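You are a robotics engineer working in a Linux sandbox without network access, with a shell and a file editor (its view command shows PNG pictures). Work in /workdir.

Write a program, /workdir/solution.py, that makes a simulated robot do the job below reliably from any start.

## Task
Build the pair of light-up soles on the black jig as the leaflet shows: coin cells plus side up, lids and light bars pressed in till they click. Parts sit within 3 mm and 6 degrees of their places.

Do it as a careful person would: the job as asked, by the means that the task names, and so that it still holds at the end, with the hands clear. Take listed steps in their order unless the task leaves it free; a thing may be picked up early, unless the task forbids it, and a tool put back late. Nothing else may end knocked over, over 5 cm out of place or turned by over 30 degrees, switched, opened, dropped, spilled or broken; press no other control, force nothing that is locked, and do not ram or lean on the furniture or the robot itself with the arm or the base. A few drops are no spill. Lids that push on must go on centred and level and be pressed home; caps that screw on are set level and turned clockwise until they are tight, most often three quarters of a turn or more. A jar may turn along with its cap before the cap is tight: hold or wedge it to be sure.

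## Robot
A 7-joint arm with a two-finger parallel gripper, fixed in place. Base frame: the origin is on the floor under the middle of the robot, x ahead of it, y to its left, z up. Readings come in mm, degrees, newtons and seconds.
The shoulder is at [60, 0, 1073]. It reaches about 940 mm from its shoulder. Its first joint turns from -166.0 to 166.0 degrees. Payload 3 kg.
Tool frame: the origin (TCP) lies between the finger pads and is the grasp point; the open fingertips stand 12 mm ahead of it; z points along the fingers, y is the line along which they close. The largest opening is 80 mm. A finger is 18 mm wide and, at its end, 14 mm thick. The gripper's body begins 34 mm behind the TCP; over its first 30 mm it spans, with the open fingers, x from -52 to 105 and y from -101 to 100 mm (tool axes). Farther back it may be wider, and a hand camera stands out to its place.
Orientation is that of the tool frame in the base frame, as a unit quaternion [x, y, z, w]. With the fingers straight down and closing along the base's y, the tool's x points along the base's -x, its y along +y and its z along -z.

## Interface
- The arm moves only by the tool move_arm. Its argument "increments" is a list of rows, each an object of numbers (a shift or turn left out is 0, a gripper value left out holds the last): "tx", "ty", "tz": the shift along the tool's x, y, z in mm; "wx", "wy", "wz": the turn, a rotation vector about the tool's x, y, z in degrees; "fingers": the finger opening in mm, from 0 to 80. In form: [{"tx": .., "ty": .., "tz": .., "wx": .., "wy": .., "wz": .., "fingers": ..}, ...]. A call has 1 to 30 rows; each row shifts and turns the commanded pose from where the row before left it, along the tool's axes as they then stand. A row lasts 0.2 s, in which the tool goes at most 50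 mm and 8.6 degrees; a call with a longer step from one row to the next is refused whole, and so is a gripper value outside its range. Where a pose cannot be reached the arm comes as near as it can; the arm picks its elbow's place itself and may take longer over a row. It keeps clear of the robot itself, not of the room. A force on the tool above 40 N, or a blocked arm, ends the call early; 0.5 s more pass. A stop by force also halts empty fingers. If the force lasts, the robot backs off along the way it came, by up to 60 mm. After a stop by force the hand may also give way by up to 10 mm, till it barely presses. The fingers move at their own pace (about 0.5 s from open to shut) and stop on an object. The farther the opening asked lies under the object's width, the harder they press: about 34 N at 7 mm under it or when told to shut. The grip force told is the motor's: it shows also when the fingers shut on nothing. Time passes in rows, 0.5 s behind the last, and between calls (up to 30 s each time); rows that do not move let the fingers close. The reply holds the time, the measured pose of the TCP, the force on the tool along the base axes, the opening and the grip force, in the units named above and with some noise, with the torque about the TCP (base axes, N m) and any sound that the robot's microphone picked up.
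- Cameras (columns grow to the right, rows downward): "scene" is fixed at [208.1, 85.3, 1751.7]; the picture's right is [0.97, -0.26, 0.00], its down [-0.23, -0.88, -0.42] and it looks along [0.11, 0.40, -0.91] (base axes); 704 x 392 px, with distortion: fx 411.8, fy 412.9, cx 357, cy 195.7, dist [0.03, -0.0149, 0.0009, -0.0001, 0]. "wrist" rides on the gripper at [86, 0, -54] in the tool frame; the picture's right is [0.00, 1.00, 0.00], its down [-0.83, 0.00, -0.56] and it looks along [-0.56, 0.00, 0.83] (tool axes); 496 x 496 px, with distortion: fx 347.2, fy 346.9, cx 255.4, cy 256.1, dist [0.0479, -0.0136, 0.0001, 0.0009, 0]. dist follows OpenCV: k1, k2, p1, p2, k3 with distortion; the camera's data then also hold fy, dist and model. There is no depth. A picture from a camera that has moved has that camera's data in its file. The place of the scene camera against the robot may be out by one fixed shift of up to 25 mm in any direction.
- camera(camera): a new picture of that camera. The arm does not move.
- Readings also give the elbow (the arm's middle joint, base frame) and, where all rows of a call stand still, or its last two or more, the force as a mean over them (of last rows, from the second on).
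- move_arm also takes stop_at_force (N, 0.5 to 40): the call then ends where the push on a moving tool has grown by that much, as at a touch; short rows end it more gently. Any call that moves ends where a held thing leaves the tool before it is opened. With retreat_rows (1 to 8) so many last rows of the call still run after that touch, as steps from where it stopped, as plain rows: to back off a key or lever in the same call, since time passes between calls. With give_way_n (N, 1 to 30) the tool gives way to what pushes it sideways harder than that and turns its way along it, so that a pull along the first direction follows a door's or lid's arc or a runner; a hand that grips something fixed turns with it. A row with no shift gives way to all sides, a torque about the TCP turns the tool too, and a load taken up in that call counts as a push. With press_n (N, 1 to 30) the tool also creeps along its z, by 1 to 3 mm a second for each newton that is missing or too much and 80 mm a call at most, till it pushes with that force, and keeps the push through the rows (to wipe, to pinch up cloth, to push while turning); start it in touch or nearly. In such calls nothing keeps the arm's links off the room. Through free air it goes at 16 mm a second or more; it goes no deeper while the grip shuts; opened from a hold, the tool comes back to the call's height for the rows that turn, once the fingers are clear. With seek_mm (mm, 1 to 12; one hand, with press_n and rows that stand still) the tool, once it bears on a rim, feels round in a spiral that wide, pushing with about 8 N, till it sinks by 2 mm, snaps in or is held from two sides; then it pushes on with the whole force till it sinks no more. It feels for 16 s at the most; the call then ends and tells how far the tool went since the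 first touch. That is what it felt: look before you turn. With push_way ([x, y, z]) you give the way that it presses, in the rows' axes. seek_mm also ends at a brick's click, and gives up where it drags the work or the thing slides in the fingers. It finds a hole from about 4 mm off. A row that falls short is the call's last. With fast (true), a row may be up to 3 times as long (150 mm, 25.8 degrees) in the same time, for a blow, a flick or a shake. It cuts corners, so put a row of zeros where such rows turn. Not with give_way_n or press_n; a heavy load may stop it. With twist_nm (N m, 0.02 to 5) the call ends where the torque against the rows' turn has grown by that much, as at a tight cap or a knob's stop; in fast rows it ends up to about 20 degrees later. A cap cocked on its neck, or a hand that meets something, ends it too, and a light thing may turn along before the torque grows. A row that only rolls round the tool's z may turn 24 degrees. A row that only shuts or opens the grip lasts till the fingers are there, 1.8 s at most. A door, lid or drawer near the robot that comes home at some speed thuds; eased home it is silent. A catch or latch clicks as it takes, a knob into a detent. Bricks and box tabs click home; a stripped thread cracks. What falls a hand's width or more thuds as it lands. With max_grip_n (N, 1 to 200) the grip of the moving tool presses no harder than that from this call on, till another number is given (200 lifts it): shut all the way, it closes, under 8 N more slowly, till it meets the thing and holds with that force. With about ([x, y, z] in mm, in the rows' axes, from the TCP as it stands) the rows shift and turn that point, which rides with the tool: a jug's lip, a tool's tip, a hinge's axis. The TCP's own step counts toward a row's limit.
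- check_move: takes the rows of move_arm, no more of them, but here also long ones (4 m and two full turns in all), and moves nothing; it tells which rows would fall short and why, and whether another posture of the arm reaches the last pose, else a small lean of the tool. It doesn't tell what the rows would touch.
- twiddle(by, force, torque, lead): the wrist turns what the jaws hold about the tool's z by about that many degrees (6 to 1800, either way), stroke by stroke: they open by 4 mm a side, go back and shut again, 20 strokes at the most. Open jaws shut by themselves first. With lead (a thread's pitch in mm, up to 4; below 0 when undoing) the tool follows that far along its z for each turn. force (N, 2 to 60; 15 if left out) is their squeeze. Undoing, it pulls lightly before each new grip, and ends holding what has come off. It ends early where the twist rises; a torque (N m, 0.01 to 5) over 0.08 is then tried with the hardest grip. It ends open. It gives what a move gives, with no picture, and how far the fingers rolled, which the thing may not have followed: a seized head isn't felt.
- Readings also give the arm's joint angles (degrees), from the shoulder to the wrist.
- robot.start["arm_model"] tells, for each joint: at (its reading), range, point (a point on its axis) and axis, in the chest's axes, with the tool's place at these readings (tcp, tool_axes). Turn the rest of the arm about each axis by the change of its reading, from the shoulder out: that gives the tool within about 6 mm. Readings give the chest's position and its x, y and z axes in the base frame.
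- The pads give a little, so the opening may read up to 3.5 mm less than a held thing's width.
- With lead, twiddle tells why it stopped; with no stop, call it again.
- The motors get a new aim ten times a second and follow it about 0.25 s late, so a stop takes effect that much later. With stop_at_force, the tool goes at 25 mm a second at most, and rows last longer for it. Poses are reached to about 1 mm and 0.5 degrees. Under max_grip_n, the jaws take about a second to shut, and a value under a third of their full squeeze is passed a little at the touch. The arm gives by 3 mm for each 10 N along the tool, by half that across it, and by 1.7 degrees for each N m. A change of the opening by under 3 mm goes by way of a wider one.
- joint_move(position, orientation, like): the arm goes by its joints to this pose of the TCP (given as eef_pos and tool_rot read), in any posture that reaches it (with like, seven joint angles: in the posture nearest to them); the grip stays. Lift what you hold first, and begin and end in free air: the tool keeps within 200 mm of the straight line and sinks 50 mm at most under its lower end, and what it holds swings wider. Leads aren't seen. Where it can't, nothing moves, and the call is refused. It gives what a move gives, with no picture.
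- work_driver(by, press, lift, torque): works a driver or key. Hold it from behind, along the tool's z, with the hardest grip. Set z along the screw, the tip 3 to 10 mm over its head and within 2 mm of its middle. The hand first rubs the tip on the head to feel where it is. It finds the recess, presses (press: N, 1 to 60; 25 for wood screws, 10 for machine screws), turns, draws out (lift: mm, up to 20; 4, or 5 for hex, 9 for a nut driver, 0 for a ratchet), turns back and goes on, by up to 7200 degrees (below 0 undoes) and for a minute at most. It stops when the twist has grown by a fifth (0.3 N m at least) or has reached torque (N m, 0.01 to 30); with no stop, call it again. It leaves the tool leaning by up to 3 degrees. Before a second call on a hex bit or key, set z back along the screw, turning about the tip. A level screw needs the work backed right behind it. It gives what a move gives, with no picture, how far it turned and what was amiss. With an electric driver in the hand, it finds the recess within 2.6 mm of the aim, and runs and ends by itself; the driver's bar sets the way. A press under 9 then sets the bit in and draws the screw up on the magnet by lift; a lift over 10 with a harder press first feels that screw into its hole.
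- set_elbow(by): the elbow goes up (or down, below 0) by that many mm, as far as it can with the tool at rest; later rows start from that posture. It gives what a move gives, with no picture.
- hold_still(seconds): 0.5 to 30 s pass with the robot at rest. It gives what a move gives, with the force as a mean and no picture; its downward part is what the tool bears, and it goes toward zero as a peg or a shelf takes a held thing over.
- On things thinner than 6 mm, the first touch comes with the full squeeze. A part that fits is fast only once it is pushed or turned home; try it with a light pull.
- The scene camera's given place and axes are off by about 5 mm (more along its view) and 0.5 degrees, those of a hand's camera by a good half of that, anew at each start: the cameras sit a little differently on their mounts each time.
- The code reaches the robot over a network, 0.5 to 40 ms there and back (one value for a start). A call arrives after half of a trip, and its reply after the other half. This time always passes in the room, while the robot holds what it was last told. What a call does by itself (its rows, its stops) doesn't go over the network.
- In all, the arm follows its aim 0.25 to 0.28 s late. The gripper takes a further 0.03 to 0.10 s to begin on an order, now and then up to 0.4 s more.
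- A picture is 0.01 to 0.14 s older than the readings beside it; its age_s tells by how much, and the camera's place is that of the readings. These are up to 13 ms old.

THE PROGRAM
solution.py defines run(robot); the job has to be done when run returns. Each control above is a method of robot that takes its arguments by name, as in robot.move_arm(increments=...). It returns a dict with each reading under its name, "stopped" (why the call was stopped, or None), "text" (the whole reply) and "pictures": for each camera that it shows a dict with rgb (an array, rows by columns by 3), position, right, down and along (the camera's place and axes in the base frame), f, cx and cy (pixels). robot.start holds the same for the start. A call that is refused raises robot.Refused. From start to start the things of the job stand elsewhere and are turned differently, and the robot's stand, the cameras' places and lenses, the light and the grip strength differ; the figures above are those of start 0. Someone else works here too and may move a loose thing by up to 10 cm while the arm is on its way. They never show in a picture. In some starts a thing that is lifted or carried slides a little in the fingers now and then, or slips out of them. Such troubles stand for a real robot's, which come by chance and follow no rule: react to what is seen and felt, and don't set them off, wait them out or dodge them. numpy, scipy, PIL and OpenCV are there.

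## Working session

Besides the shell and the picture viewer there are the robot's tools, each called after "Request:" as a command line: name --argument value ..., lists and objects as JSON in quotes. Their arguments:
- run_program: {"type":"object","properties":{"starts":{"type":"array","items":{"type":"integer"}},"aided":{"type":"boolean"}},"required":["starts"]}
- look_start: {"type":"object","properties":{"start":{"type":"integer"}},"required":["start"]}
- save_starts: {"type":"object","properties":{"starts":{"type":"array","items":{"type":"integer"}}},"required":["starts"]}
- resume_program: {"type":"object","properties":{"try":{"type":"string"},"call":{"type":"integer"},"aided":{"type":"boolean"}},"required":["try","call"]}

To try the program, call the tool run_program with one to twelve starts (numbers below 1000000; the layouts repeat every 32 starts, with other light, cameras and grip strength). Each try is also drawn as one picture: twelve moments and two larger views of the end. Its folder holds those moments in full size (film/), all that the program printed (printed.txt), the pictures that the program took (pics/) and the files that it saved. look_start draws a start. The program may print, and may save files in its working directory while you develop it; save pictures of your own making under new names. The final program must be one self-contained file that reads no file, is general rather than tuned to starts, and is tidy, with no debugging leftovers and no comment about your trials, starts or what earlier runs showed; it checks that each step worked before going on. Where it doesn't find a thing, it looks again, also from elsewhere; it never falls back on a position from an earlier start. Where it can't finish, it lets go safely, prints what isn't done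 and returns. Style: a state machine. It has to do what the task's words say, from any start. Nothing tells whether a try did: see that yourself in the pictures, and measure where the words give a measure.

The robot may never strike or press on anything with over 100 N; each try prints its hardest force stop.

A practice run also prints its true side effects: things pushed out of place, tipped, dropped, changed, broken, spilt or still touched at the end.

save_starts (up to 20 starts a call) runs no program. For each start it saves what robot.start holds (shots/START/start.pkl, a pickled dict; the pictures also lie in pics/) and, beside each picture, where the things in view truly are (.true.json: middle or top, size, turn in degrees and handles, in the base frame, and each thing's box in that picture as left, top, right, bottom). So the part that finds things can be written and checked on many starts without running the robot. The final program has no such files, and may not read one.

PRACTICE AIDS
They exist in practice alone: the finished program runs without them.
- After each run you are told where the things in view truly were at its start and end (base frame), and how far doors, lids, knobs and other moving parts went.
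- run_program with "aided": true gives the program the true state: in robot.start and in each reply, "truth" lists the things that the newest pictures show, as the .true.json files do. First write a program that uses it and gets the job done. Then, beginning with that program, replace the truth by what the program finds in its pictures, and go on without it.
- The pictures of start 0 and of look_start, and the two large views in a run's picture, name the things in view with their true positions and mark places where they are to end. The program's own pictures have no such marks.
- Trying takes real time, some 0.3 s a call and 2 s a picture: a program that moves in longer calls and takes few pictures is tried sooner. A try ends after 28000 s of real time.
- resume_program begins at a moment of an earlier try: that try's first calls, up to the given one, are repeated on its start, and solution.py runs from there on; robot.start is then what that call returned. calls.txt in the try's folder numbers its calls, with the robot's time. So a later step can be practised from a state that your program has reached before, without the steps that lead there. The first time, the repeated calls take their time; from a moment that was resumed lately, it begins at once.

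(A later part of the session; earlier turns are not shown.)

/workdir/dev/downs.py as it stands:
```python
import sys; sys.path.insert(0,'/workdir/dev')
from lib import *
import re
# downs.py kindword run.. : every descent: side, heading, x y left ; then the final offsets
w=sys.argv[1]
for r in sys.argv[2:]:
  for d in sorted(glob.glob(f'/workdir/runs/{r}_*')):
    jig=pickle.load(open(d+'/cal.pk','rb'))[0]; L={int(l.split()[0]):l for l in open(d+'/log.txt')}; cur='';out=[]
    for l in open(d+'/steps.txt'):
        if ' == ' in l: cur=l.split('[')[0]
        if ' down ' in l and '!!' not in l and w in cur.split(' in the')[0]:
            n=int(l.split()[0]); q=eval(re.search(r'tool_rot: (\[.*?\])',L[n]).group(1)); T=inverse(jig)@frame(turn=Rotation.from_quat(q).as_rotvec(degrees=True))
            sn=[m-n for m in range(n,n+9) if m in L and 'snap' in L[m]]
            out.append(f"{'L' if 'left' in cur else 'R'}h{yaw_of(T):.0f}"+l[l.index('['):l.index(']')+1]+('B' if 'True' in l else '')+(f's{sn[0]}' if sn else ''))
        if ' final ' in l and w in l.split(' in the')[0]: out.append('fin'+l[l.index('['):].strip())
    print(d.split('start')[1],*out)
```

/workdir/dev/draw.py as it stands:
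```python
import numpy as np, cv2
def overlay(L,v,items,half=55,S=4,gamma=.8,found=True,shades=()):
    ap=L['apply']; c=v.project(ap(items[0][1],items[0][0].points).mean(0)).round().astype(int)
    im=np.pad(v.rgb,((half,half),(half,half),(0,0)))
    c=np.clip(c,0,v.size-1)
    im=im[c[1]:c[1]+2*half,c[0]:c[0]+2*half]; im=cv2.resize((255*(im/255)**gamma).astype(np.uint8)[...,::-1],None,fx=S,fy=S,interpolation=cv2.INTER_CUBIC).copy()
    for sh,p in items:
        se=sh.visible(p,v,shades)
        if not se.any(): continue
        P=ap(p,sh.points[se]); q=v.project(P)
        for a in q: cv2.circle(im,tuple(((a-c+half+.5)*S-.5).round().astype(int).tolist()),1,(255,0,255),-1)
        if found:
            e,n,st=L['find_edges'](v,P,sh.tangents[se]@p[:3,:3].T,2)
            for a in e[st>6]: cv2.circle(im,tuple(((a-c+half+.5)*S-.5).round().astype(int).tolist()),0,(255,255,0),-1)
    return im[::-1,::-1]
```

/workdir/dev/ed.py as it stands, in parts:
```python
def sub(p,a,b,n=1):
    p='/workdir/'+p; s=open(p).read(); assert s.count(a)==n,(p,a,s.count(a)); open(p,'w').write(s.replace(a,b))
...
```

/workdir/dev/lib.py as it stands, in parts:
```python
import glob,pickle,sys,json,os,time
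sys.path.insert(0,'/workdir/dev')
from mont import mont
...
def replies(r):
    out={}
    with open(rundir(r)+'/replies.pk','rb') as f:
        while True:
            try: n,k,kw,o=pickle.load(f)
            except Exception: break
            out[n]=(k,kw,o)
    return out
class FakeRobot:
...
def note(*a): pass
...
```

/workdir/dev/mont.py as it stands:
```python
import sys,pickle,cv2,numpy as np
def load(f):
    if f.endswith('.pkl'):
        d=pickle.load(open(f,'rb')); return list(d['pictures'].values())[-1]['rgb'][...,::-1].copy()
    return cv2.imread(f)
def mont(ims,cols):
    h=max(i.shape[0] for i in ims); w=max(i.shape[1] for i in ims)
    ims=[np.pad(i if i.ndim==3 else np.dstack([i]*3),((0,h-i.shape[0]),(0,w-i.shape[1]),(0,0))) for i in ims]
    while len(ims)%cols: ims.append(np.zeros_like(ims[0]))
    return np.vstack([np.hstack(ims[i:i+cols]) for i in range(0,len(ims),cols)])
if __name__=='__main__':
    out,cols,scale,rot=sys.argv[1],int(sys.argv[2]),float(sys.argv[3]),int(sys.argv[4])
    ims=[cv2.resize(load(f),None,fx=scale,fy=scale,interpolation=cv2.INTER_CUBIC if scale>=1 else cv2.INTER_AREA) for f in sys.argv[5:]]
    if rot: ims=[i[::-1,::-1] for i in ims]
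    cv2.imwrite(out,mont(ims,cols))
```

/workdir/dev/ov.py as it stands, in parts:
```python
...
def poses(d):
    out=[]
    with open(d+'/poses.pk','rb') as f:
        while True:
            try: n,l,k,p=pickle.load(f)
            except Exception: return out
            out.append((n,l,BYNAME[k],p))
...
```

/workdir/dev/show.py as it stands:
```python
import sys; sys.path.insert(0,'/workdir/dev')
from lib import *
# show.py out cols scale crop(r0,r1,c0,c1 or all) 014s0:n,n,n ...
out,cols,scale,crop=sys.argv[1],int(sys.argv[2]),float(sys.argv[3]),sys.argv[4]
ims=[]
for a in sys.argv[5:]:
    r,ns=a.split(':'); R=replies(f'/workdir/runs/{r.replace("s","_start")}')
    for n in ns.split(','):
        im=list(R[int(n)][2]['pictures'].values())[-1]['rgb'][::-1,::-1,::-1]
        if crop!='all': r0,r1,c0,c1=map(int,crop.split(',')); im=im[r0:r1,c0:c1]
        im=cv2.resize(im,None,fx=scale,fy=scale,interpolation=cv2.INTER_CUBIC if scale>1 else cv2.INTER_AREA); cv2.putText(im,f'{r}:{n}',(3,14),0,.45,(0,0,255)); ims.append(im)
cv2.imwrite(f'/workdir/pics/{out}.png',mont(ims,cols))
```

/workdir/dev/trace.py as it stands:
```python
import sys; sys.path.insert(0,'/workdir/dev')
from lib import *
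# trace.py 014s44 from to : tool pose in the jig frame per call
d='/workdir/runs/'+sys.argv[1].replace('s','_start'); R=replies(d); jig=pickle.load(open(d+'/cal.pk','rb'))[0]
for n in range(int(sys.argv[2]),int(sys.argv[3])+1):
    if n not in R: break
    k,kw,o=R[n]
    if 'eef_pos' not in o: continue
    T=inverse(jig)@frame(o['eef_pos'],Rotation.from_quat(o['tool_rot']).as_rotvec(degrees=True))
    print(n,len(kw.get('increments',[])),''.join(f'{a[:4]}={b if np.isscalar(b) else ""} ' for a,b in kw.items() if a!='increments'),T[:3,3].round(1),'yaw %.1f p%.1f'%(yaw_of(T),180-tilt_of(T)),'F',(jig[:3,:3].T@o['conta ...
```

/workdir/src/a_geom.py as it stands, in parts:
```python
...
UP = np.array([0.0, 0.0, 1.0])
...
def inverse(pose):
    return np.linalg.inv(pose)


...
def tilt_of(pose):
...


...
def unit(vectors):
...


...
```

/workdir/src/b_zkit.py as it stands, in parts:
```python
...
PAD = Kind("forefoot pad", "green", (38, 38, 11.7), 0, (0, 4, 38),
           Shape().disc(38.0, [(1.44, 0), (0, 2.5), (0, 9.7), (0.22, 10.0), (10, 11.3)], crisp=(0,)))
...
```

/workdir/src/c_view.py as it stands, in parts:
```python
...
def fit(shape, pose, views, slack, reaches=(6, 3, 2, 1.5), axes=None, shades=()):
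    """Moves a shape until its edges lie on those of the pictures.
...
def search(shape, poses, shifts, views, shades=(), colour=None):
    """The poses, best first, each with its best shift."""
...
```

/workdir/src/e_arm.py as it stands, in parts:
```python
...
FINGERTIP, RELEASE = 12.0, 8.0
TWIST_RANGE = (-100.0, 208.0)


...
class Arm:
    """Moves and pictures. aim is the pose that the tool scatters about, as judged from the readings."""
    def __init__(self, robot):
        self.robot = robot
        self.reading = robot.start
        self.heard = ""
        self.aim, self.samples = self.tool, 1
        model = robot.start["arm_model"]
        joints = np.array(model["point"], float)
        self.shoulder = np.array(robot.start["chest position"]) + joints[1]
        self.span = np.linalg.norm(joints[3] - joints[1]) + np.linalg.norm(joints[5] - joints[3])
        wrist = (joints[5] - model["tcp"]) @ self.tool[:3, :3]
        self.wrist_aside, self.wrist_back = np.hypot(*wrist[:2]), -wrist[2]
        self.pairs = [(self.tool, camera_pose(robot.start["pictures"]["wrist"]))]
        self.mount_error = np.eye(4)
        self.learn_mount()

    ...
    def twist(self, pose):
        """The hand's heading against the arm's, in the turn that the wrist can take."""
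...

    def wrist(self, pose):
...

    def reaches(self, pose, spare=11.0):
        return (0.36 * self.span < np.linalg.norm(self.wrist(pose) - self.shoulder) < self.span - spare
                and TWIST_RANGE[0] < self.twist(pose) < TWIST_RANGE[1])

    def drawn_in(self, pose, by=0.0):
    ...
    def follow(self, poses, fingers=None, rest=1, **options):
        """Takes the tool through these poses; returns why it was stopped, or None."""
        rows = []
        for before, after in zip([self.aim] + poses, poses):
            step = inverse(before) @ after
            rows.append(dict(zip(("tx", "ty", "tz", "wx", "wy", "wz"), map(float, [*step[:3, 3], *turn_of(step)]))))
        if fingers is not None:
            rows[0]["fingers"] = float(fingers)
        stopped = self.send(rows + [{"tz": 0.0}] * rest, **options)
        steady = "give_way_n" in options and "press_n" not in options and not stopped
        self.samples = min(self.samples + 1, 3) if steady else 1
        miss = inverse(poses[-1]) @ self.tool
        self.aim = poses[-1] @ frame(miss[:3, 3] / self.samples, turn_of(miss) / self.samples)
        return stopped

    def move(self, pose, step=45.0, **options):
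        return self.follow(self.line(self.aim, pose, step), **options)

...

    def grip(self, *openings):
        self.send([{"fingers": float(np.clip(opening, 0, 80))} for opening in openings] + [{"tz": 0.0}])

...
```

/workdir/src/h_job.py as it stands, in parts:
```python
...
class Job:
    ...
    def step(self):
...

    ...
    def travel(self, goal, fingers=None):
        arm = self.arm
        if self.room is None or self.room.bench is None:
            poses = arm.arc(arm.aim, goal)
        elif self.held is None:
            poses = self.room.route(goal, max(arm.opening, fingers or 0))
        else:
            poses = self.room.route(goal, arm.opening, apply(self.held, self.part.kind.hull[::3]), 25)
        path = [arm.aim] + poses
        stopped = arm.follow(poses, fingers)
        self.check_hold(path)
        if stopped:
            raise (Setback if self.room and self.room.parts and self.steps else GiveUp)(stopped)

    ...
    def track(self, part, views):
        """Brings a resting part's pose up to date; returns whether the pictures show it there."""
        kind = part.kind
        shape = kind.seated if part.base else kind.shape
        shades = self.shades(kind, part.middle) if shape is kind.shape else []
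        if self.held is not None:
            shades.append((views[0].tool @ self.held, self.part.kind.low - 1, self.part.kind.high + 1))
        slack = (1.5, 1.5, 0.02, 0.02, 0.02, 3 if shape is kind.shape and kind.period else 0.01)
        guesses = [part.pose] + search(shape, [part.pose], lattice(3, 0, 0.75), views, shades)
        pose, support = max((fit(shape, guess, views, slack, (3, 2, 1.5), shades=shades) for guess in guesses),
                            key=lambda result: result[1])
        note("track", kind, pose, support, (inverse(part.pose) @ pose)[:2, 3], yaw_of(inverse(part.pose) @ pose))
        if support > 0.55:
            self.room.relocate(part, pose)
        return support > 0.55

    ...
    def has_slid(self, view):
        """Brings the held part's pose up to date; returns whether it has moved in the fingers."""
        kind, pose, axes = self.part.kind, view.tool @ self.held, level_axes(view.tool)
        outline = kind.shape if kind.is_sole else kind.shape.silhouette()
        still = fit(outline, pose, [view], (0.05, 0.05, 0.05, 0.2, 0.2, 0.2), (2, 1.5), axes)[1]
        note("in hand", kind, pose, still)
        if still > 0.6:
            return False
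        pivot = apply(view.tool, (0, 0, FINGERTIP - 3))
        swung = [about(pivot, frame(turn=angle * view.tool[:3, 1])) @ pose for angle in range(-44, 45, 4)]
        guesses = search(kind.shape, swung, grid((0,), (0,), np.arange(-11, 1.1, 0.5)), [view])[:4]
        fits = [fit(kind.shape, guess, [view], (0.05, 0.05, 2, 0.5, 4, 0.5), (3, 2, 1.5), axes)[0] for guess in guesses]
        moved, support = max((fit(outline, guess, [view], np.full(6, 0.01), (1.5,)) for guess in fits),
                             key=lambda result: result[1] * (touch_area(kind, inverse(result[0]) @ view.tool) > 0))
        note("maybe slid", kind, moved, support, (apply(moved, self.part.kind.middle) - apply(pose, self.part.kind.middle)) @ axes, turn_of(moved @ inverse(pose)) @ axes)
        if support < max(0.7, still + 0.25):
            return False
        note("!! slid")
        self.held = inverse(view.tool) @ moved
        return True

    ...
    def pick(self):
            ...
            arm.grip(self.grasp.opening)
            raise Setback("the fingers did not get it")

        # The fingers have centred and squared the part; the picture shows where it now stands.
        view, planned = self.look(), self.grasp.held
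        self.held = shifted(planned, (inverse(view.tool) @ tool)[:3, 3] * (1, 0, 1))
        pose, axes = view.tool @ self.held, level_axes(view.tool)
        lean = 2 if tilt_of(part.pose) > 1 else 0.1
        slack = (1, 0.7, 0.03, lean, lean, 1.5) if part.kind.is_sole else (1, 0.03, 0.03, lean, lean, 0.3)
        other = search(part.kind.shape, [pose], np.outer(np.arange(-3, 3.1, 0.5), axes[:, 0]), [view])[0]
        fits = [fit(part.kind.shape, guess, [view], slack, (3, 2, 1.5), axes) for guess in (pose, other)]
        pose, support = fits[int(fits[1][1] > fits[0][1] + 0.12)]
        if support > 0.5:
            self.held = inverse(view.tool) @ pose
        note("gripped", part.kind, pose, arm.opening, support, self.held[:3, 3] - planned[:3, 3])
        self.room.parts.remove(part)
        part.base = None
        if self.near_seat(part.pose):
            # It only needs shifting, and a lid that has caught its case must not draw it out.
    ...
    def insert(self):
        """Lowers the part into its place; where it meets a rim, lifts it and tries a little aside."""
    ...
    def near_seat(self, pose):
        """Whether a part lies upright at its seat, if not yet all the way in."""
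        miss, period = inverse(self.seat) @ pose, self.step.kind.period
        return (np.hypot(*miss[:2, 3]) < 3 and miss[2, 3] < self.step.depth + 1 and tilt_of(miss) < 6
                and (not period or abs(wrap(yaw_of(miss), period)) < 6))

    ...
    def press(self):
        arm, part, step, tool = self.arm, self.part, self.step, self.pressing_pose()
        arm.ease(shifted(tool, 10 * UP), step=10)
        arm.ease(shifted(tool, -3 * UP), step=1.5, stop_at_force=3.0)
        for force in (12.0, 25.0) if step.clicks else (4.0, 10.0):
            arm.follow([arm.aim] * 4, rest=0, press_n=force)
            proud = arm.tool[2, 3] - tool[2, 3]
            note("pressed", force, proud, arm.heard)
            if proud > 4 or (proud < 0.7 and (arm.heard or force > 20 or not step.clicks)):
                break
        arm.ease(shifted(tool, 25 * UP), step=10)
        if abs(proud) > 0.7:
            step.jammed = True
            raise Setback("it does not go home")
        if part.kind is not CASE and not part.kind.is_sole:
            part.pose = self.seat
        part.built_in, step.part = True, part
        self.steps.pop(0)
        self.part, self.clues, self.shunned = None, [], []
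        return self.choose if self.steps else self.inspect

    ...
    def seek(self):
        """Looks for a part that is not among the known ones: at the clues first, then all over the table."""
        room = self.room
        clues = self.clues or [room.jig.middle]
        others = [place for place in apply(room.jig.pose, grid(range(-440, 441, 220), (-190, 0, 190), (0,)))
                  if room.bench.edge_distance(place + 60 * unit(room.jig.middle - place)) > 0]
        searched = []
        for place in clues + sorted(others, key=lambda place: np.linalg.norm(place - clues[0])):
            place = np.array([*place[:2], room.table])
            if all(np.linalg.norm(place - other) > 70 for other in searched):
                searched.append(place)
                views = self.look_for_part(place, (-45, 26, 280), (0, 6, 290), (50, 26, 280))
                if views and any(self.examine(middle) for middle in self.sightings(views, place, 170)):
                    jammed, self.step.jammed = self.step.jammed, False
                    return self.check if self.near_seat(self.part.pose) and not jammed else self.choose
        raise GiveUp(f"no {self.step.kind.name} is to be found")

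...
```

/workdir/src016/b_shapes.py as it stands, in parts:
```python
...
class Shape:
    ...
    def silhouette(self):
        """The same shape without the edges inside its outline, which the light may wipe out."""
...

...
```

```bash
cd /workdir && for d in runs/016_* runs/017_*; do awk -v d=${d#runs/} '/ gripped /{g=$0; sub(/.*gripped /,"",g)} / in hand /{ih=$NF} /maybe slid/{m=$0; sub(/maybe slid /,"",m); sub(/(battery|light|coin|forefoot) /,"",m); if(!p){printf "\n%s",d}; p=1; if(c++<2)printf " | %s (still %s)",m,ih} /!! slid/{printf " SLID"} / down /{if(p){t=$0; sub(/.*left/,"left",t); split(t,a," "); printf " -> %s %s",a[2],a[3]}; p=0;c=0}' $d/steps.txt; done | sed 's/_start/s/' | cut -c1-210; python - <<'E'
import sys; sys.path.insert(0,'/workdir/dev')
from lib import *
R=replies('/workdir/runs/017_start74'); print(); print({k:v for k,v in R[421][2].items() if k not in('text','chest axes')})
E
```

```text
016s39 | 44 left sole 0.45 [0.4 -0.4 0.2] [1.6 -3.2 -0.9] (still 0.32) | 46 left sole 0.45 [0.4 -0.4 0.2] [1.6 -3.2 -0.9] (still 0.36) -> 4.30 True
016s39 | 50 left sole 0.45 [0.4 -0.4 0.2] [1.6 -3.2 -0.9] (still 0.32) -> -0.10 False
016s39 | 156 cell 0.97 [-0.1 0.0 -0.0] [-0.5 -2.1 -0.0] (still 0.34) SLID -> -0.20 False
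016s39 | 526 pad 0.67 [0.4 0.1 1.8] [-0.8 -0.9 0.0] (still 0.00) | 528 pad 0.59 [-0.4 0.1 -7.8] [-0.3 10.6 0.0] (still 0.15) -> 0.25 False
016s65 | 244 cell 0.66 [0.5 -0.0 0.9] [0.1 -7.6 -0.0] (still 0.47) -> 0.64 False
016s65 | 430 pad 0.51 [0.1 -0.1 1.1] [1.1 1.0 -0.0] (still 0.25) | 432 pad 0.63 [-0.6 -0.1 -8.2] [0.4 12.7 0.0] (still 0.26) -> -0.52 False
016s67 | 122 case 0.99 [0.1 -0.0 -2.3] [0.1 0.4 -0.0] (still 0.27) SLID -> 0.28 False
016s67 | 393 pad 1.00 [0.4 -0.1 0.4] [1.6 -0.1 -0.1] (still 0.37) SLID -> 0.50 False
016s67 | 423 pad 0.79 [-0.0 0.1 1.6] [-1.0 -0.2 0.0] (still 0.29) SLID -> 0.07 False
016s68 | 88 right sole 0.89 [-0.5 0.0 1.0] [0.1 2.5 0.0] (still 0.47) SLID -> 3.63 True
016s68 | 224 lid 0.89 [-0.5 0.0 -2.3] [-0.3 -0.4 -0.4] (still 0.14) SLID -> 0.21 True
016s68 | 540 pad 0.82 [-0.4 -0.1 1.0] [1.0 1.1 -0.0] (still 0.22) SLID -> 0.08 False
016s70 | 172 cell 1.00 [-0.0 0.0 1.0] [-0.6 -1.1 -0.0] (still 0.00) SLID -> 0.09 False
017s70 | 392 pad 0.41 [-0.3 0.0 1.6] [-0.3 6.1 0.0] (still 0.13) | 394 pad 0.38 [0.5 0.0 -4.0] [-0.0 -23.2 -0.0] (still 0.25) -> 0.45 False
017s74 | 467 blue bar 0.00 [-0.0 -0.0 0.0] [0.0 -0.4 -0.0] (still 0.00) | 469 blue bar 0.19 [0.0 0.0 -2.1] [0.1 -9.4 -0.8] (still 0.00) -> 3.66 True
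017s74 | 479 blue bar 0.71 [0.3 0.0 -1.7] [-0.1 -6.7 -0.3] (still 0.00) SLID | 482 blue bar 0.97 [-7.1 0.0 -6.8] [0.0 42.2 0.2] (still 0.00) SLID -> -0.31 False
017s75 | 340 pad 0.71 [-0.2 0.1 1.6] [-0.7 2.9 0.0] (still 0.11) SLID -> -0.46 False
017s75 | 365 pad 0.89 [0.2 -0.0 0.4] [-0.0 2.1 0.0] (still 0.53) SLID -> 1.09 False
017s77 | 147 cell 0.66 [0.4 -0.0 0.4] [0.2 -5.3 -0.0] (still 0.59) -> 0.21 False
017s77 | 444 pad 0.80 [-0.2 0.0 -1.4] [-0.3 -1.6 -0.0] (still 0.21) SLID -> 0.61 False
017s78 | 264 lid 0.90 [-0.5 0.0 0.6] [-0.4 -0.9 -0.1] (still 0.59) SLID -> 4.02 True
017s81 | 428 pad 0.63 [0.0 -0.1 1.5] [1.1 0.3 -0.0] (still 0.20) | 430 pad 0.57 [-0.2 0.1 -7.5] [-0.3 11.8 0.0] (still 0.24) -> -0.36 False
017s82 | 174 cell 0.60 [0.2 0.0 -0.1] [-0.3 -1.1 -0.0] (still 0.60) -> -0.02 True
017s82 | 196 cell 0.97 [0.0 0.0 -0.3] [0.2 0.2 -0.0] (still 0.59) SLID -> 0.11 False
017s82 | 394 blue bar 0.00 [0.5 -0.0 1.5] [0.2 0.1 -0.3] (still 0.00) | 396 blue bar 0.00 [0.2 0.0 -6.3] [-0.1 -3.0 -0.2] (still 0.00) -> 1.88 False
017s82 | 402 blue bar 0.47 [0.3 0.0 2.3] [-0.1 -2.1 -0.1] (still 0.00) -> 1.58 False
017s82 | 412 blue bar 0.50 [0.2 0.1 2.6] [-0.3 -2.7 -0.0] (still 0.00) -> 0.98 False
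017s82 | 484 pad 0.73 [-0.4 -0.0 1.2] [0.6 1.3 0.0] (still 0.15) SLID -> 0.26 False
017s83 | 166 cell 0.70 [-0.0 -0.0 0.2] [0.5 -1.6 0.0] (still 0.60) -> 0.07 False
017s83 | 350 pad 0.75 [0.2 -0.1 1.6] [1.1 2.4 -0.0] (still 0.27) SLID -> 0.35 False

{'stopped': None, 't': 657.8, 'eef_pos': [537.5, 198.5, 805.0], 'tool_rot': [0.297, 0.939, -0.053, 0.163], 'contact_force': [-0.5, -0.3, 0.4], 'moment': [-0.03, 0.01, 0.0], 'opening': 18.8, 'finger_force': 0.1, 'joint angles': [163.7, -29.5, -141.8, 131.9, -74.7, 34.4, 118.7], 'elbow': [277.1, -9.7, 1315.5], 'out of reach, approached as far as the arm can': 'row 1 (row 1: joint 1, 7 at its end (1 is at the shoulder); short by 2.0 mm and 0.0 degrees)', "joints allow a turn about the tool's z of": [0.0, -330.0], 'chest position': [0.2, 0.1, 1073.1], 'pictures': {}}
```

```bash
cd /workdir && cat dev/ov.py; grep -h "gripped forefoot\|in hand forefoot" runs/017_start75/steps.txt runs/017_start70/steps.txt runs/017_start83/steps.txt | head -20; grep -h "gripped blue\|== blue" runs/017_start82/steps.txt
```

```text
import sys; sys.path.insert(0,'/workdir/dev')
from lib import *
# ov.py cols half scale 016s0:n,n ... -> pics/a.png, logged poses drawn over the pictures
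BYNAME={k.name:k for k in KINDS+[CELL]}
def poses(d):
    out=[]
    with open(d+'/poses.pk','rb') as f:
        while True:
            try: n,l,k,p=pickle.load(f)
            except Exception: return out
            out.append((n,l,BYNAME[k],p))
if __name__=='__main__':
    cols,half,S=int(sys.argv[1]),int(sys.argv[2]),float(sys.argv[3]); ims=[]
    for a in sys.argv[4:]:
        r,ns=a.split(':'); d='/workdir/runs/'+r.replace('s','_start'); V={v.n:v for v in survey(d)[2]}; P=poses(d)
        for n in map(int,ns.split(',')):
            m=min(m for m,*_ in P if m>=n)
            im=overlay(V[n],[(k.shape,p) for q,l,k,p in sorted(P,key=lambda t:t[2].is_sole) if q==m],half,S,found=False).copy(); cv2.putText(im,f'{r}:{n}',(3,14),0,.45,(0,0,255)); ims.append(im)
    cv2.imwrite('/workdir/pics/a.png',mont(ims,cols))
337 gripped forefoot pad 36.40 0.36 [-0.3 0.0 0.4]
340 in hand forefoot pad 0.11
342 in hand forefoot pad 0.68
344 in hand forefoot pad 0.71
362 gripped forefoot pad 36.10 0.72 [1.1 -0.0 0.2]
365 in hand forefoot pad 0.53
367 in hand forefoot pad 0.89
369 in hand forefoot pad 0.86
389 gripped forefoot pad 36.90 0.36 [0.1 0.0 -0.1]
392 in hand forefoot pad 0.13
394 in hand forefoot pad 0.25
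417 gripped forefoot pad 36.20 0.74 [-1.1 -0.0 -0.3]
420 in hand forefoot pad 0.86
422 in hand forefoot pad 0.78
347 gripped forefoot pad 36.00 0.45 [0.1 0.0 0.3]
350 in hand forefoot pad 0.27
352 in hand forefoot pad 0.81
354 in hand forefoot pad 0.75
379 gripped forefoot pad 36.10 0.96 [0.1 0.0 0.2]
382 in hand forefoot pad 0.90
355 == blue light bar in the left sole [496.6 138.0 740.0] pitch 0.00 twist -43.11 width 8.90
362 gripped blue light bar 8.30 0.64 [-0.5 0.0 -0.7]
384 == blue light bar in the right sole [365.1 705.5 740.3] pitch 0.00 twist 170.37 width 8.90
391 gripped blue light bar 8.30 0.49 [-0.2 0.0 -0.1]
430 == blue light bar in the right sole [575.7 322.3 781.7] pitch 2.67 twist 12.69 width 8.90
437 gripped blue light bar 8.10 0.74 [0.7 0.0 0.1]
448 == blue light bar in the right sole [684.9 225.4 740.3] pitch 0.00 twist -0.50 width 8.90
455 gripped blue light bar 8.30 0.78 [0.3 0.0 -0.1]
```

```bash
cd /workdir && python dev/ov.py 4 90 2.2 017s75:337,340 017s70:389,392 017s74:464,467 017s82:391,394
```

```text
(no output)
```

View /workdir/pics/a.png

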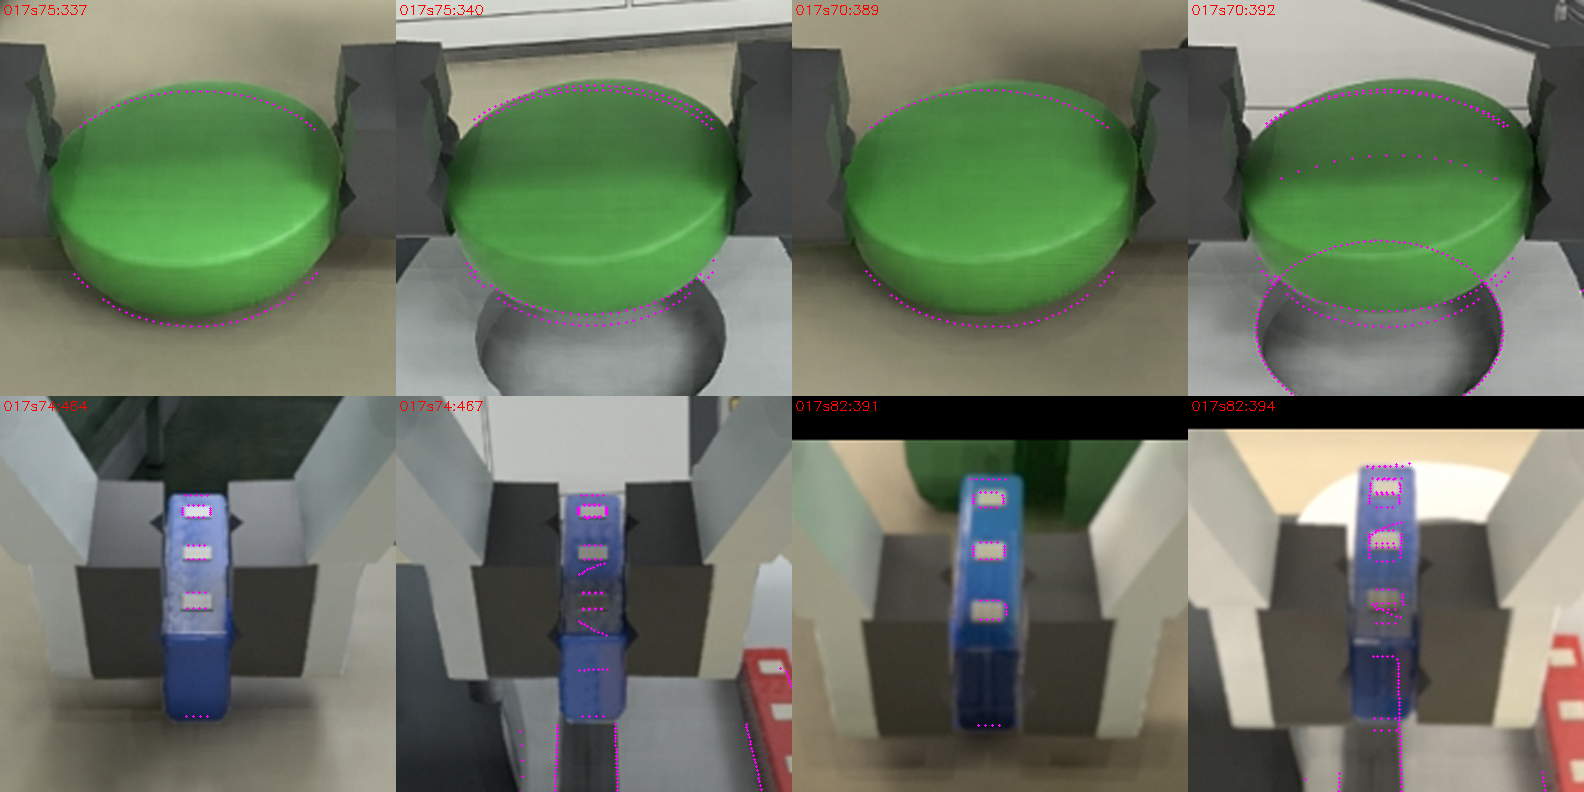

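```bash
cd /workdir && awk '$1>=384 && $1<=392' runs/017_start82/steps.txt; python dev/trace.py 017s82 385 392; for s in 77 78 81; do grep -B4 "did not get" runs/017_start$s/steps.txt | tail -4;  grep -A4 "did not get" runs/017_start$s/steps.txt | tail -2; done; grep -h " track " runs/01[67]_*/steps.txt | awk '{k=$3" "$4; for(i=4;i<=NF;i++) if($i~/^[01]\.[0-9][0-9]$/){s=$i;break}; b=int(s*10); h[k,b]++; K[k]} END{for(k in K){printf "%-14s",k; for(b=0;b<=10;b++)printf "%4d",h[k,b]; print ""}}'
```

```text
384 == blue light bar in the right sole [365.1 705.5 740.3] pitch 0.00 twist 170.37 width 8.90
386 track blue light bar 0.68 [-0.1 0.4] 0.32
389 at [-0.3 -0.4 0.3]
391 gripped blue light bar 8.30 0.49 [-0.2 0.0 -0.1]
385 25  [-394.5  132.3   64.4] yaw -77.6 p0.1 F [-0.  0.  0.] 26.2 0.0  
387 4 give=12.0  [-394.8  134.    33. ] yaw -77.8 p0.2 F [ 0. -0. -0.] 26.2 0.1  
388 6 give=12.0 stop=4.0  [-394.1  132.9   12.4] yaw -77.8 p0.1 F [ 0.  0. -0.] 26.2 0.1  
389 3 give=12.0 stop=4.0  [-394.6  133.1    6.7] yaw -77.8 p0.1 F [-0. -0. -0.] 26.2 0.0  
390 2  [-394.4  133.3    7. ] yaw -77.8 p0.4 F [1. 0. 1.] 8.3 23.8  
392 6 give=12.0  [-394.1  133.4   56.8] yaw -77.8 p0.4 F [ 1.  1. -0.] 8.3 24.0  
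209 == battery lid in the right sole [515.5 347.2 740.1] pitch 0.00 twist 76.76 width 28.90
211 track battery lid 1.00 [0.1 -0.1] 0.12
214 at [0.1 0.5 0.2]
216 !! the fingers did not get it
229 examined 0.86 [218.5 -102.7 4.5] 0.25
229 found [218.5 -102.6 4.3] 0.00
98 == battery case in the left sole [260.6 342.3 739.5] pitch 0.01 twist -47.94 width 28.70
100 track battery case 1.00 [0.1 -0.1] -0.11
103 at [-0.0 0.3 0.3]
105 !! the fingers did not get it
118 examined 0.94 [35.2 -170.7 7.8] 1.37
118 found [35.2 -170.7 7.8] 0.00
268 == red light bar in the left sole [105.9 629.4 740.0] pitch 16.00 twist 55.69 width 8.90
270 track red light bar 0.96 [-0.3 0.0] -0.59
273 at [0.5 0.5 -0.3]
275 !! the fingers did not get it
288 examined 0.95 [-229.5 -153.0 6.4] 2.82
288 found [-229.5 -153.0 6.4] 2.82
coin cell        0   0   0   0   0   0   0   3  22   7  29
battery case     0   0   0   0   0   0   0   0   2  47  15
red light        1   0   0   0   0   0   0   1  10  64  12
battery lid      0   0   0   0   0   2   1   0   2  56  34
right sole       1   2   0   0   2   3  18  52 132 130   0
blue light       0   0   0   0   4  13   4   3   6  82  11
left sole        0   0   0   0   1   0  10  56 146  98   0
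forefoot pad     0   0   0   0   0   1   8   7  14  45   3
```

```bash
cd /workdir && for a in 77:215 78:104 81:274 77:233; do grep "^${a#*:} " runs/017_start${a%:*}/log.txt | sed 's/eef_pos.*opening/ opening/; s/| joint.*//'; done; grep -h " track " runs/01[67]_*/steps.txt -H | grep "sole 0\.[0-4]\|lid 0\.[56]\|pad 0\.5\|bar 0\.[04]" | sed 's/runs.//; s/.steps.txt//' | grep -v start74; for a in 80:268 82:233; do awk -v n=${a#*:} '$1>=n-25 && $1<=n+25' runs/017_start${a%:*}/steps.txt | grep -v "in hand\|sighting"; done
```

```text
215 move_arm 2 {} t: 326.6 |  opening: 0.0 | finger_force: 18.1 
104 move_arm 2 {} t: 169.4 |  opening: 0.2 | finger_force: 32.3 
274 move_arm 2 {} t: 399.1 |  opening: 0.0 | finger_force: 20.9 
233 move_arm 6 {'give_way_n': 12.0, 'stop_at_force': 4.0} t: 357.6 |  opening: 38.5 | finger_force: 0.0 
016_start39:389 track blue light bar 0.46 [-0.8 -0.3] -0.47
016_start39:403 track blue light bar 0.48 [-0.2 -0.2] -0.83
016_start39:431 track blue light bar 0.49 [-0.2 -0.4] -1.12
016_start39:445 track blue light bar 0.48 [-0.4 -0.5] -0.08
016_start39:505 track right sole 0.47 [0.1 0.1] 0.15
016_start65:71 track right sole 0.11 [-3.0 -0.0] -0.84
016_start65:220 track left sole 0.47 [0.1 -0.3] -0.18
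016_start65:285 track battery lid 0.67 [1.4 0.9] -0.09
016_start69:280 track red light bar 0.00 [0.0 0.0] -0.00
016_start70:71 track right sole 0.15 [-0.5 0.5] 0.44
017_start78:370 track right sole 0.45 [-0.3 -0.2] 0.13
017_start80:73 track right sole 0.07 [-0.1 4.4] -0.06
017_start80:268 track battery lid 0.50 [-1.5 0.8] 1.41
017_start82:233 track battery lid 0.53 [-1.6 1.5] 0.30
017_start83:342 track forefoot pad 0.56 [1.1 -0.8] 0.00
245 track left sole 0.84 [0.1 -0.2] -0.14
247 track left sole 0.82 [-0.0 0.4] 0.00
253 down [-0.0 -0.0 1.5] left 1.53 True [0.0 -0.9 0.5] 
253 !! hop
255 track left sole 0.76 [0.0 -0.4] -0.03
258 down [0.2 0.4 1.5] left 1.53 True [-0.3 0.5 0.5] 
258 !! hop
260 track left sole 0.78 [-0.0 0.1] 0.02
264 down [-0.1 -0.7 0.9] left 0.92 False [0.3 0.1 0.9] 
268 track left sole 0.89 [0.3 0.3] 0.45
268 track battery lid 0.50 [-1.5 0.8] 1.41
268 !! it does not lie in its place
280 examined 0.98 [-52.1 -58.0 36.2] 9.35
280 found [-52.1 -58.0 36.2] 9.35
280 == battery lid in the left sole [266.1 557.9 772.1] pitch 0.01 twist 65.92 width 34.80
282 track battery lid 0.99 [0.1 -0.3] -0.06
285 at [0.9 -0.0 0.5]
287 gripped battery lid 34.30 0.90 [-1.2 0.0 -0.7]
290 track left sole 0.82 [-0.5 -0.9] -1.12
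292 track left sole 0.89 [-0.0 -0.0] 0.05
210 pressed 4.00 0.24 
211 == battery lid in the left sole [318.4 430.6 739.9] pitch 0.01 twist -10.08 width 28.90
213 track battery lid 1.00 [0.3 -0.7] -0.02
218 at [-0.2 -0.2 -0.3]
220 gripped battery lid 28.30 0.60 [0.2 0.0 0.2]
223 track left sole 0.84 [-0.1 -0.2] -0.02
225 track left sole 0.78 [-0.0 0.1] -0.01
229 down [-0.4 0.1 -0.4] left -0.35 False [0.2 0.1 0.3] snap
233 track left sole 0.88 [-0.1 -0.1] 0.31
233 track battery lid 0.53 [-1.6 1.5] 0.30
233 !! it does not lie in its place
245 examined 0.97 [-52.5 -58.7 35.8] 8.63
245 found [-52.5 -58.7 35.8] 8.63
245 == battery lid in the left sole [477.2 346.1 771.9] pitch 0.36 twist 95.62 width 34.80
247 track battery lid 0.93 [0.4 0.3] 0.17
250 at [0.3 -0.3 -0.1]
252 gripped battery lid 34.30 0.78 [-0.4 -0.0 0.2]
255 track left sole 0.83 [0.1 -0.1] -0.05
257 track left sole 0.87 [0.2 0.0] 0.11
```

```bash
cd /workdir && python dev/show.py a 4 1.3 40,340,100,400 017s82:220,225,233,241 017s80:255,260,268,276; python dev/trace.py 017s82 226 233;  python dev/trace.py 017s82 250 270; awk '$1>=255 && $1<=272' runs/017_start82/steps.txt | grep -v "in hand"
```

```text
226 3 give=12.0 stop=3.5  [-51.8 -58.3  40.8] yaw 90.2 p0.5 F [-0.  1. -0.] 28.3 24.5  
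227 2 give=12.0 stop=3.5  [-52.3 -58.   38.6] yaw 90.0 p0.1 F [-1. -0. -0.] 28.3 24.0  
228 1 give=12.0 stop=3.5  [-51.6 -58.5  38. ] yaw 90.0 p0.3 F [ 1. -0.  1.] 28.3 24.2  
229 4 give=2.0 stop=5.0  [-51.9 -58.3  34.8] yaw 90.0 p0.3 F [0. 0. 0.] 28.3 24.2  snap
230 5  [-51.8 -58.4  34.8] yaw 90.0 p0.3 F [0. 0. 0.] 36.9 0.1  
231 3 give=12.0  [-51.6 -58.8  59.4] yaw 90.0 p0.3 F [-0. -1.  0.] 36.9 0.1  
232 2  [-52.1 -59.9  84.2] yaw 90.0 p0.3 F [-0. -1.  0.] 0.0 19.0  
250 3 give=12.0 stop=4.0  [-52.7 -58.7  36.6] yaw -179.6 p0.3 F [ 1. -1.  0.] 45.1 0.0  
251 2  [-52.5 -58.8  36.8] yaw -179.6 p0.3 F [-0.  1. -1.] 34.3 23.9  
253 3 give=12.0  [-52.8 -58.9  57.7] yaw -179.6 p0.5 F [-0. -0. -0.] 34.3 24.7  
254 3  [-49.9 -57.5  55.6] yaw -179.8 p9.8 F [1. 0. 0.] 34.3 24.0  
256 3 give=12.0  [-48.9 -58.9  43.8] yaw -179.8 p9.7 F [ 0.  1. -0.] 34.3 23.9  
258 3 give=12.0 stop=3.5  [-48.7 -59.3  40.3] yaw -179.7 p9.8 F [-2. -1.  0.] 34.3 24.9  
259 1 give=12.0 stop=3.5  [-48.7 -59.5  40.2] yaw -179.8 p9.8 F [-2.  1. -0.] 34.3 23.8  
260 1 give=12.0 stop=3.5  [-48.1 -58.5  39.8] yaw -179.8 p9.8 F [-1. -0. -0.] 34.3 24.1  
261 1 give=12.0 stop=3.5  [-48.1 -58.3  39.9] yaw -179.8 p9.8 F [-0. -1. -0.] 34.3 24.3  
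262 1 give=12.0 stop=3.5  [-48.2 -58.3  39.9] yaw -179.8 p9.8 F [-0. -1. -0.] 34.3 24.0  
263 1 give=12.0 stop=3.5  [-48.6 -59.1  41.2] yaw -180.0 p9.7 F [-0.  1.  1.] 34.3 24.2  
264 1 give=12.0 stop=3.5  [-48.9 -59.2  40. ] yaw -180.0 p9.3 F [-1. -1. -1.] 34.3 23.5  
265 2 give=12.0 stop=3.5  [-49.  -59.1  37.4] yaw -179.8 p9.3 F [ 0. -0. -0.] 34.3 24.3  
266 1 give=12.0 stop=3.5  [-48.5 -59.   38.6] yaw -179.8 p9.8 F [-0. -1. -0.] 34.3 23.9  
267 3 give=2.0 stop=5.0  [-48.6 -59.2  36.2] yaw -179.8 p9.8 F [-0. -1. -0.] 34.3 24.1  
268 5  [-48.6 -59.2  36.4] yaw -179.8 p9.8 F [ 0. -0.  0.] 43.5 0.1  
269 3 give=12.0  [-48.7 -58.3  60.9] yaw -179.8 p9.7 F [1. 0. 0.] 43.5 0.1  
270 14  [-51.1 -58.6  85.2] yaw 90.2 p0.3 F [ 0. -0. -0.] 0.0 17.3  
255 track left sole 0.83 [0.1 -0.1] -0.05
257 track left sole 0.87 [0.2 0.0] 0.11
267 down [0.1 -0.5 1.3] left 0.22 False [-0.5 -0.3 -0.3] 
271 track left sole 0.88 [0.3 0.7] 0.32
271 track battery lid 0.98 [-0.3 -0.9] 0.13
```

View /workdir/pics/a.png

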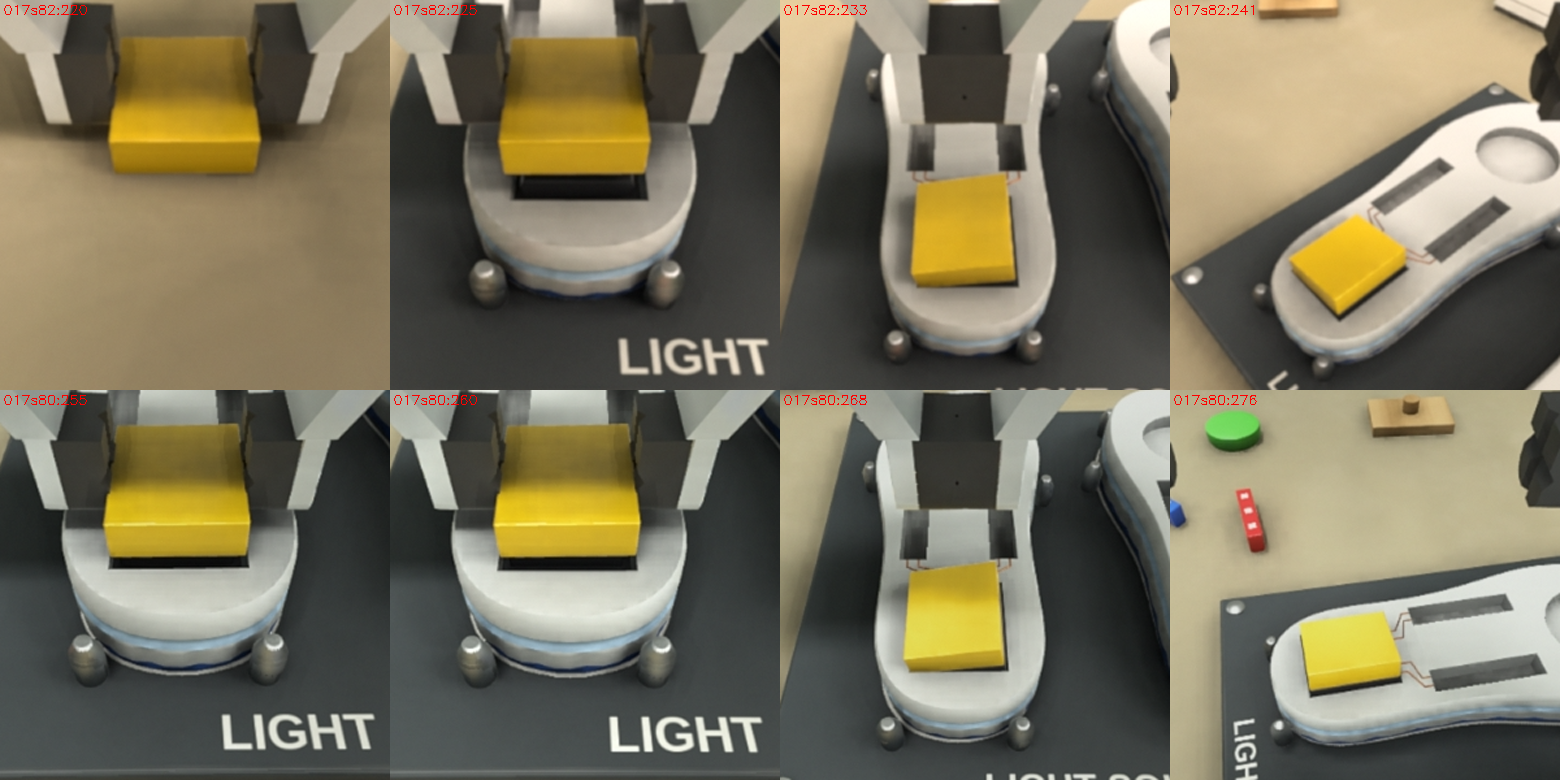

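```bash
cd /workdir && awk '$1>=280 && $1<=356' runs/017_start77/steps.txt | grep -v "track right\|hop"; python dev/downs.py bar 017 | cut -c1-330; grep "gripped" runs/01[67]_*/steps.txt -h | awk '{k=$3" "$4; for(i=5;i<=NF;i++) if($i~/^[01]\.[0-9][0-9]$/){s=$i;break}; b=int(s*10); h[k,b]++; K[k]} END{for(k in K){printf "%-14s",k; for(b=0;b<=10;b++)printf "%4d",h[k,b]; print ""}}'
```

```text
280 pressed 12.00 -0.17 snap
281 == red light bar in the right sole [675.0 539.7 740.1] pitch 16.00 twist -50.20 width 8.90
283 track red light bar 0.95 [0.1 0.4] -0.22
286 at [-0.1 0.7 -0.4]
288 gripped red light bar 8.50 0.87 [-2.6 -0.0 1.2]
291 in hand red light bar 0.72
293 in hand red light bar 0.77
300 down [-0.4 0.4 6.9] left 3.09 True [0.1 1.4 1.1] 
302 in hand red light bar 0.65
304 down [-0.1 0.3 7.3] left 3.39 True [-0.5 0.2 0.4] 
306 in hand red light bar 0.65
314 down [0.2 -0.7 7.0] left 3.09 True [-0.1 -0.3 1.6] 
316 in hand red light bar 0.67
318 down [0.4 1.8 7.4] left 3.49 True [0.8 0.3 0.1] 
320 in hand red light bar 0.70
328 down [0.6 0.5 6.9] left 3.09 True [0.1 0.5 0.7] 
330 in hand red light bar 0.81
338 down [-1.0 0.2 7.3] left 3.39 True [0.1 -0.3 0.2] 
340 in hand red light bar 0.77
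342 down [-0.3 -1.5 7.2] left 3.29 True [0.3 0.5 0.5] 
344 in hand red light bar 0.65
346 down [-0.1 2.1 3.9] left -0.01 False [-0.6 -1.0 -0.1] 
350 track red light bar 0.97 [0.3 1.1] 0.10
353 pressed 12.00 -0.10 snap
354 == blue light bar in the left sole [503.3 545.2 740.1] pitch 0.00 twist 4.87 width 8.90
356 track blue light bar 0.98 [-0.2 -0.3] -0.11
70 Lh90[-0.0 -0.3 3.9]s6 Rh89[0.6 -0.5 4.0]s6 Lh90[-0.1 -0.1 4.9]s6 Rh90[0.3 -0.0 3.1]s6 fin[-0.2 -0.0] fin[-0.0 0.3] fin[-0.1 -0.1] fin[-0.1 0.3]
coin cell        0   0   0   0   0   1   1   4   7  15   3
battery case     0   0   0   0   1   0   1   1  13  16   1
red light        0   0   0   0   0   0   4   5  16   5   0
battery lid      0   0   0   0   0   1   2   3   9  20   1
right sole       0   0   0   0   0   0   1   7  10   1   0
blue light       0   0   0   0   1   1   4  12  15   1   0
left sole        0   0   0   0   1   0   1   3  10   0   0
forefoot pad     0   1   0   4   3   1   4   9   3   1   0Traceback (most recent call last):
  File "/workdir/dev/downs.py", line 8, in <module>
    jig=pickle.load(open(d+'/cal.pk','rb'))[0]; L={int(l.split()[0]):l for l in open(d+'/log.txt')}; cur='';out=[]
                    ~~~~^^^^^^^^^^^^^^^^^^
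FileNotFoundError: [Errno 2] No such file or directory: '/workdir/runs/017_start72/cal.pk'
```

```bash
cd /workdir && cat > /tmp/e.py <<'E'
import sys; sys.path.insert(0,'/workdir/dev')
from ed import *
J='src/h_job.py'; A='src/e_arm.py'
sub(A,'''        self.span = np.linalg.norm(joints[3] - joints[1]) + np.linalg.norm(joints[5] - joints[3])
''','''        self.upper_arm, self.forearm = np.linalg.norm(joints[[1, 5]] - joints[3], axis=1)
        self.span = self.upper_arm + self.forearm
''')
sub(A,'''    def reaches(self, pose, spare=11.0):
        return (0.36 * self.span < np.linalg.norm(self.wrist(pose) - self.shoulder) < self.span - spare
                and TWIST_RANGE[0] < self.twist(pose) < TWIST_RANGE[1])
''','''    def bend(self, pose):
        """How far the hand points down from the line of the forearm, with the elbow up."""
        way = self.wrist(pose) - self.shoulder
        length, out = np.linalg.norm(way), unit(way * (1, 1, 0))
        corner = np.arccos(min(1, (length ** 2 + self.forearm ** 2 - self.upper_arm ** 2) / (2 * length * self.forearm)))
        return np.degrees(np.arctan2(way @ out, -way[2]) - corner - np.arctan2(pose[:3, 2] @ out, -pose[2, 2]))

    def reaches(self, pose, spare=11.0):
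        return (0.36 * self.span < np.linalg.norm(self.wrist(pose) - self.shoulder) < self.span - spare
                and TWIST_RANGE[0] < self.twist(pose) < TWIST_RANGE[1] and self.bend(pose) > LEAST_BEND)
''')
sub(A,'TWIST_RANGE = (-100.0, 208.0)\n','TWIST_RANGE, LEAST_BEND = (-100.0, 208.0), -12.0\n')
sub(A,'''        steady = "give_way_n" in options and "press_n" not in options and not stopped
        self.samples = min(self.samples + 1, 3) if steady else 1
        miss = inverse(poses[-1]) @ self.tool
''','''        miss = inverse(poses[-1]) @ self.tool
        if not stopped and "press_n" not in options and np.linalg.norm(miss[:3, 3]) > 12:
            stopped = "the arm fell short"
        steady = "give_way_n" in options and "press_n" not in options and not stopped
        self.samples = min(self.samples + 1, 3) if steady else 1
''')
sub(A,'''    def grip(self''','''    def raise_elbow(self):
        """Brings back an elbow that has swung aside, before it takes the joints to their ends."""
        joints = self.reading["joint angles"]
        if abs(joints[2]) > 24 and joints[5] > 35 and -170 < joints[6] < 60:
            self.reading = self.robot.set_elbow(by=150)
            self.aim, self.samples = self.tool, 1
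            note("elbow", np.array(joints), np.array(self.reading["joint angles"]))

    def grip(self''')
sub(J,'''        arm = self.arm
        if self.room is None or self.room.bench is None:
            poses''','''        arm = self.arm
        if self.held is None:
            arm.raise_elbow()
        if self.room is None or self.room.bench is None:
            poses''')
sub(J,'''                            key=lambda result: result[1])
        note("track"''','''                            key=lambda result: result[1])
        if support < 0.7 and shape is kind.shape and not kind.is_sole:
            pose, support = max((pose, support), fit(shape.silhouette(), pose, views, slack, (2, 1.5), shades=shades),
                                key=lambda result: result[1])
        note("track"''')
sub(J,'''        note("in hand", kind, pose, still)
''','''        still = max(still, fit(kind.shape, pose, [view], (0.05, 0.05, 0.05, 0.2, 0.2, 0.2), (2, 1.5), axes)[1])
        note("in hand", kind, pose, still)
''')
sub(J,'''        slack = (1, 0.7, 0.03, lean, lean, 1.5) if part.kind.is_sole else (1, 0.03, 0.03, lean, lean, 0.3)
        other = search(part.kind.shape, [pose], np.outer(np.arange(-3, 3.1, 0.5), axes[:, 0]), [view])[0]
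''','''        rise = 1.0 if part.kind is PAD else 0.3
        slack = (1, 0.7, rise, lean, lean, 1.5) if part.kind.is_sole else (0.6, 0.03, rise, lean, lean, 0.3)
        way = UP / 2 if part.kind is PAD else axes[:, 0]
        other = search(part.kind.shape, [pose], np.outer(np.arange(-5, 5.1, 0.5), way), [view])[0]
''')
sub(J,'tilt_of(miss) < 6\n','tilt_of(miss) < 11\n')
sub(J,'return self.check if self.near_seat(self.part.pose) and not jammed else self.choose','return self.press if self.near_seat(self.part.pose) and not jammed else self.choose')
sub(J,'''        part.built_in, step.part = True, part''','''        part.base, part.built_in, step.part = self.base, True, part''')
sub('dev/downs.py',"    jig=pickle","    if not os.path.exists(d+'/cal.pk'): continue\n    jig=pickle")
E
python /tmp/e.py && ./build.sh && python - <<'E'
import sys; sys.path.insert(0,'/workdir/dev')
from lib import *
R=replies('/workdir/runs/017_start83'); arm=Arm(FakeRobot(R[0][2])); D=[]
for n,(k,kw,o) in R.items():
    if k=='move_arm':
        arm.reading=o; j=o['joint angles']; D.append((arm.bend(arm.tool),j[5],j[4],j[2],n))
D=np.array(sorted(D)); print(D[:4],D[::60])
E
```

```text
[[ -9.08 -27.5  -50.5  -35.1  387.  ]
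 [ -8.96 -27.7  -50.8  -35.1  388.  ]
 [ -8.85 -27.2  -51.   -35.   386.  ]
 [ -8.8  -27.2  -51.   -35.   385.  ]] [[ -9.08 -27.5  -50.5  -35.1  387.  ]
 [ 35.74  23.7   -6.3    4.8  174.  ]
 [ 37.63  25.8   -9.3    7.6  195.  ]
 [ 41.31  29.6  -10.4    8.5  287.  ]
 [ 44.61  33.   -10.3   10.3  265.  ]
 [ 92.28  81.8   15.9  -34.3    7.  ]]
```

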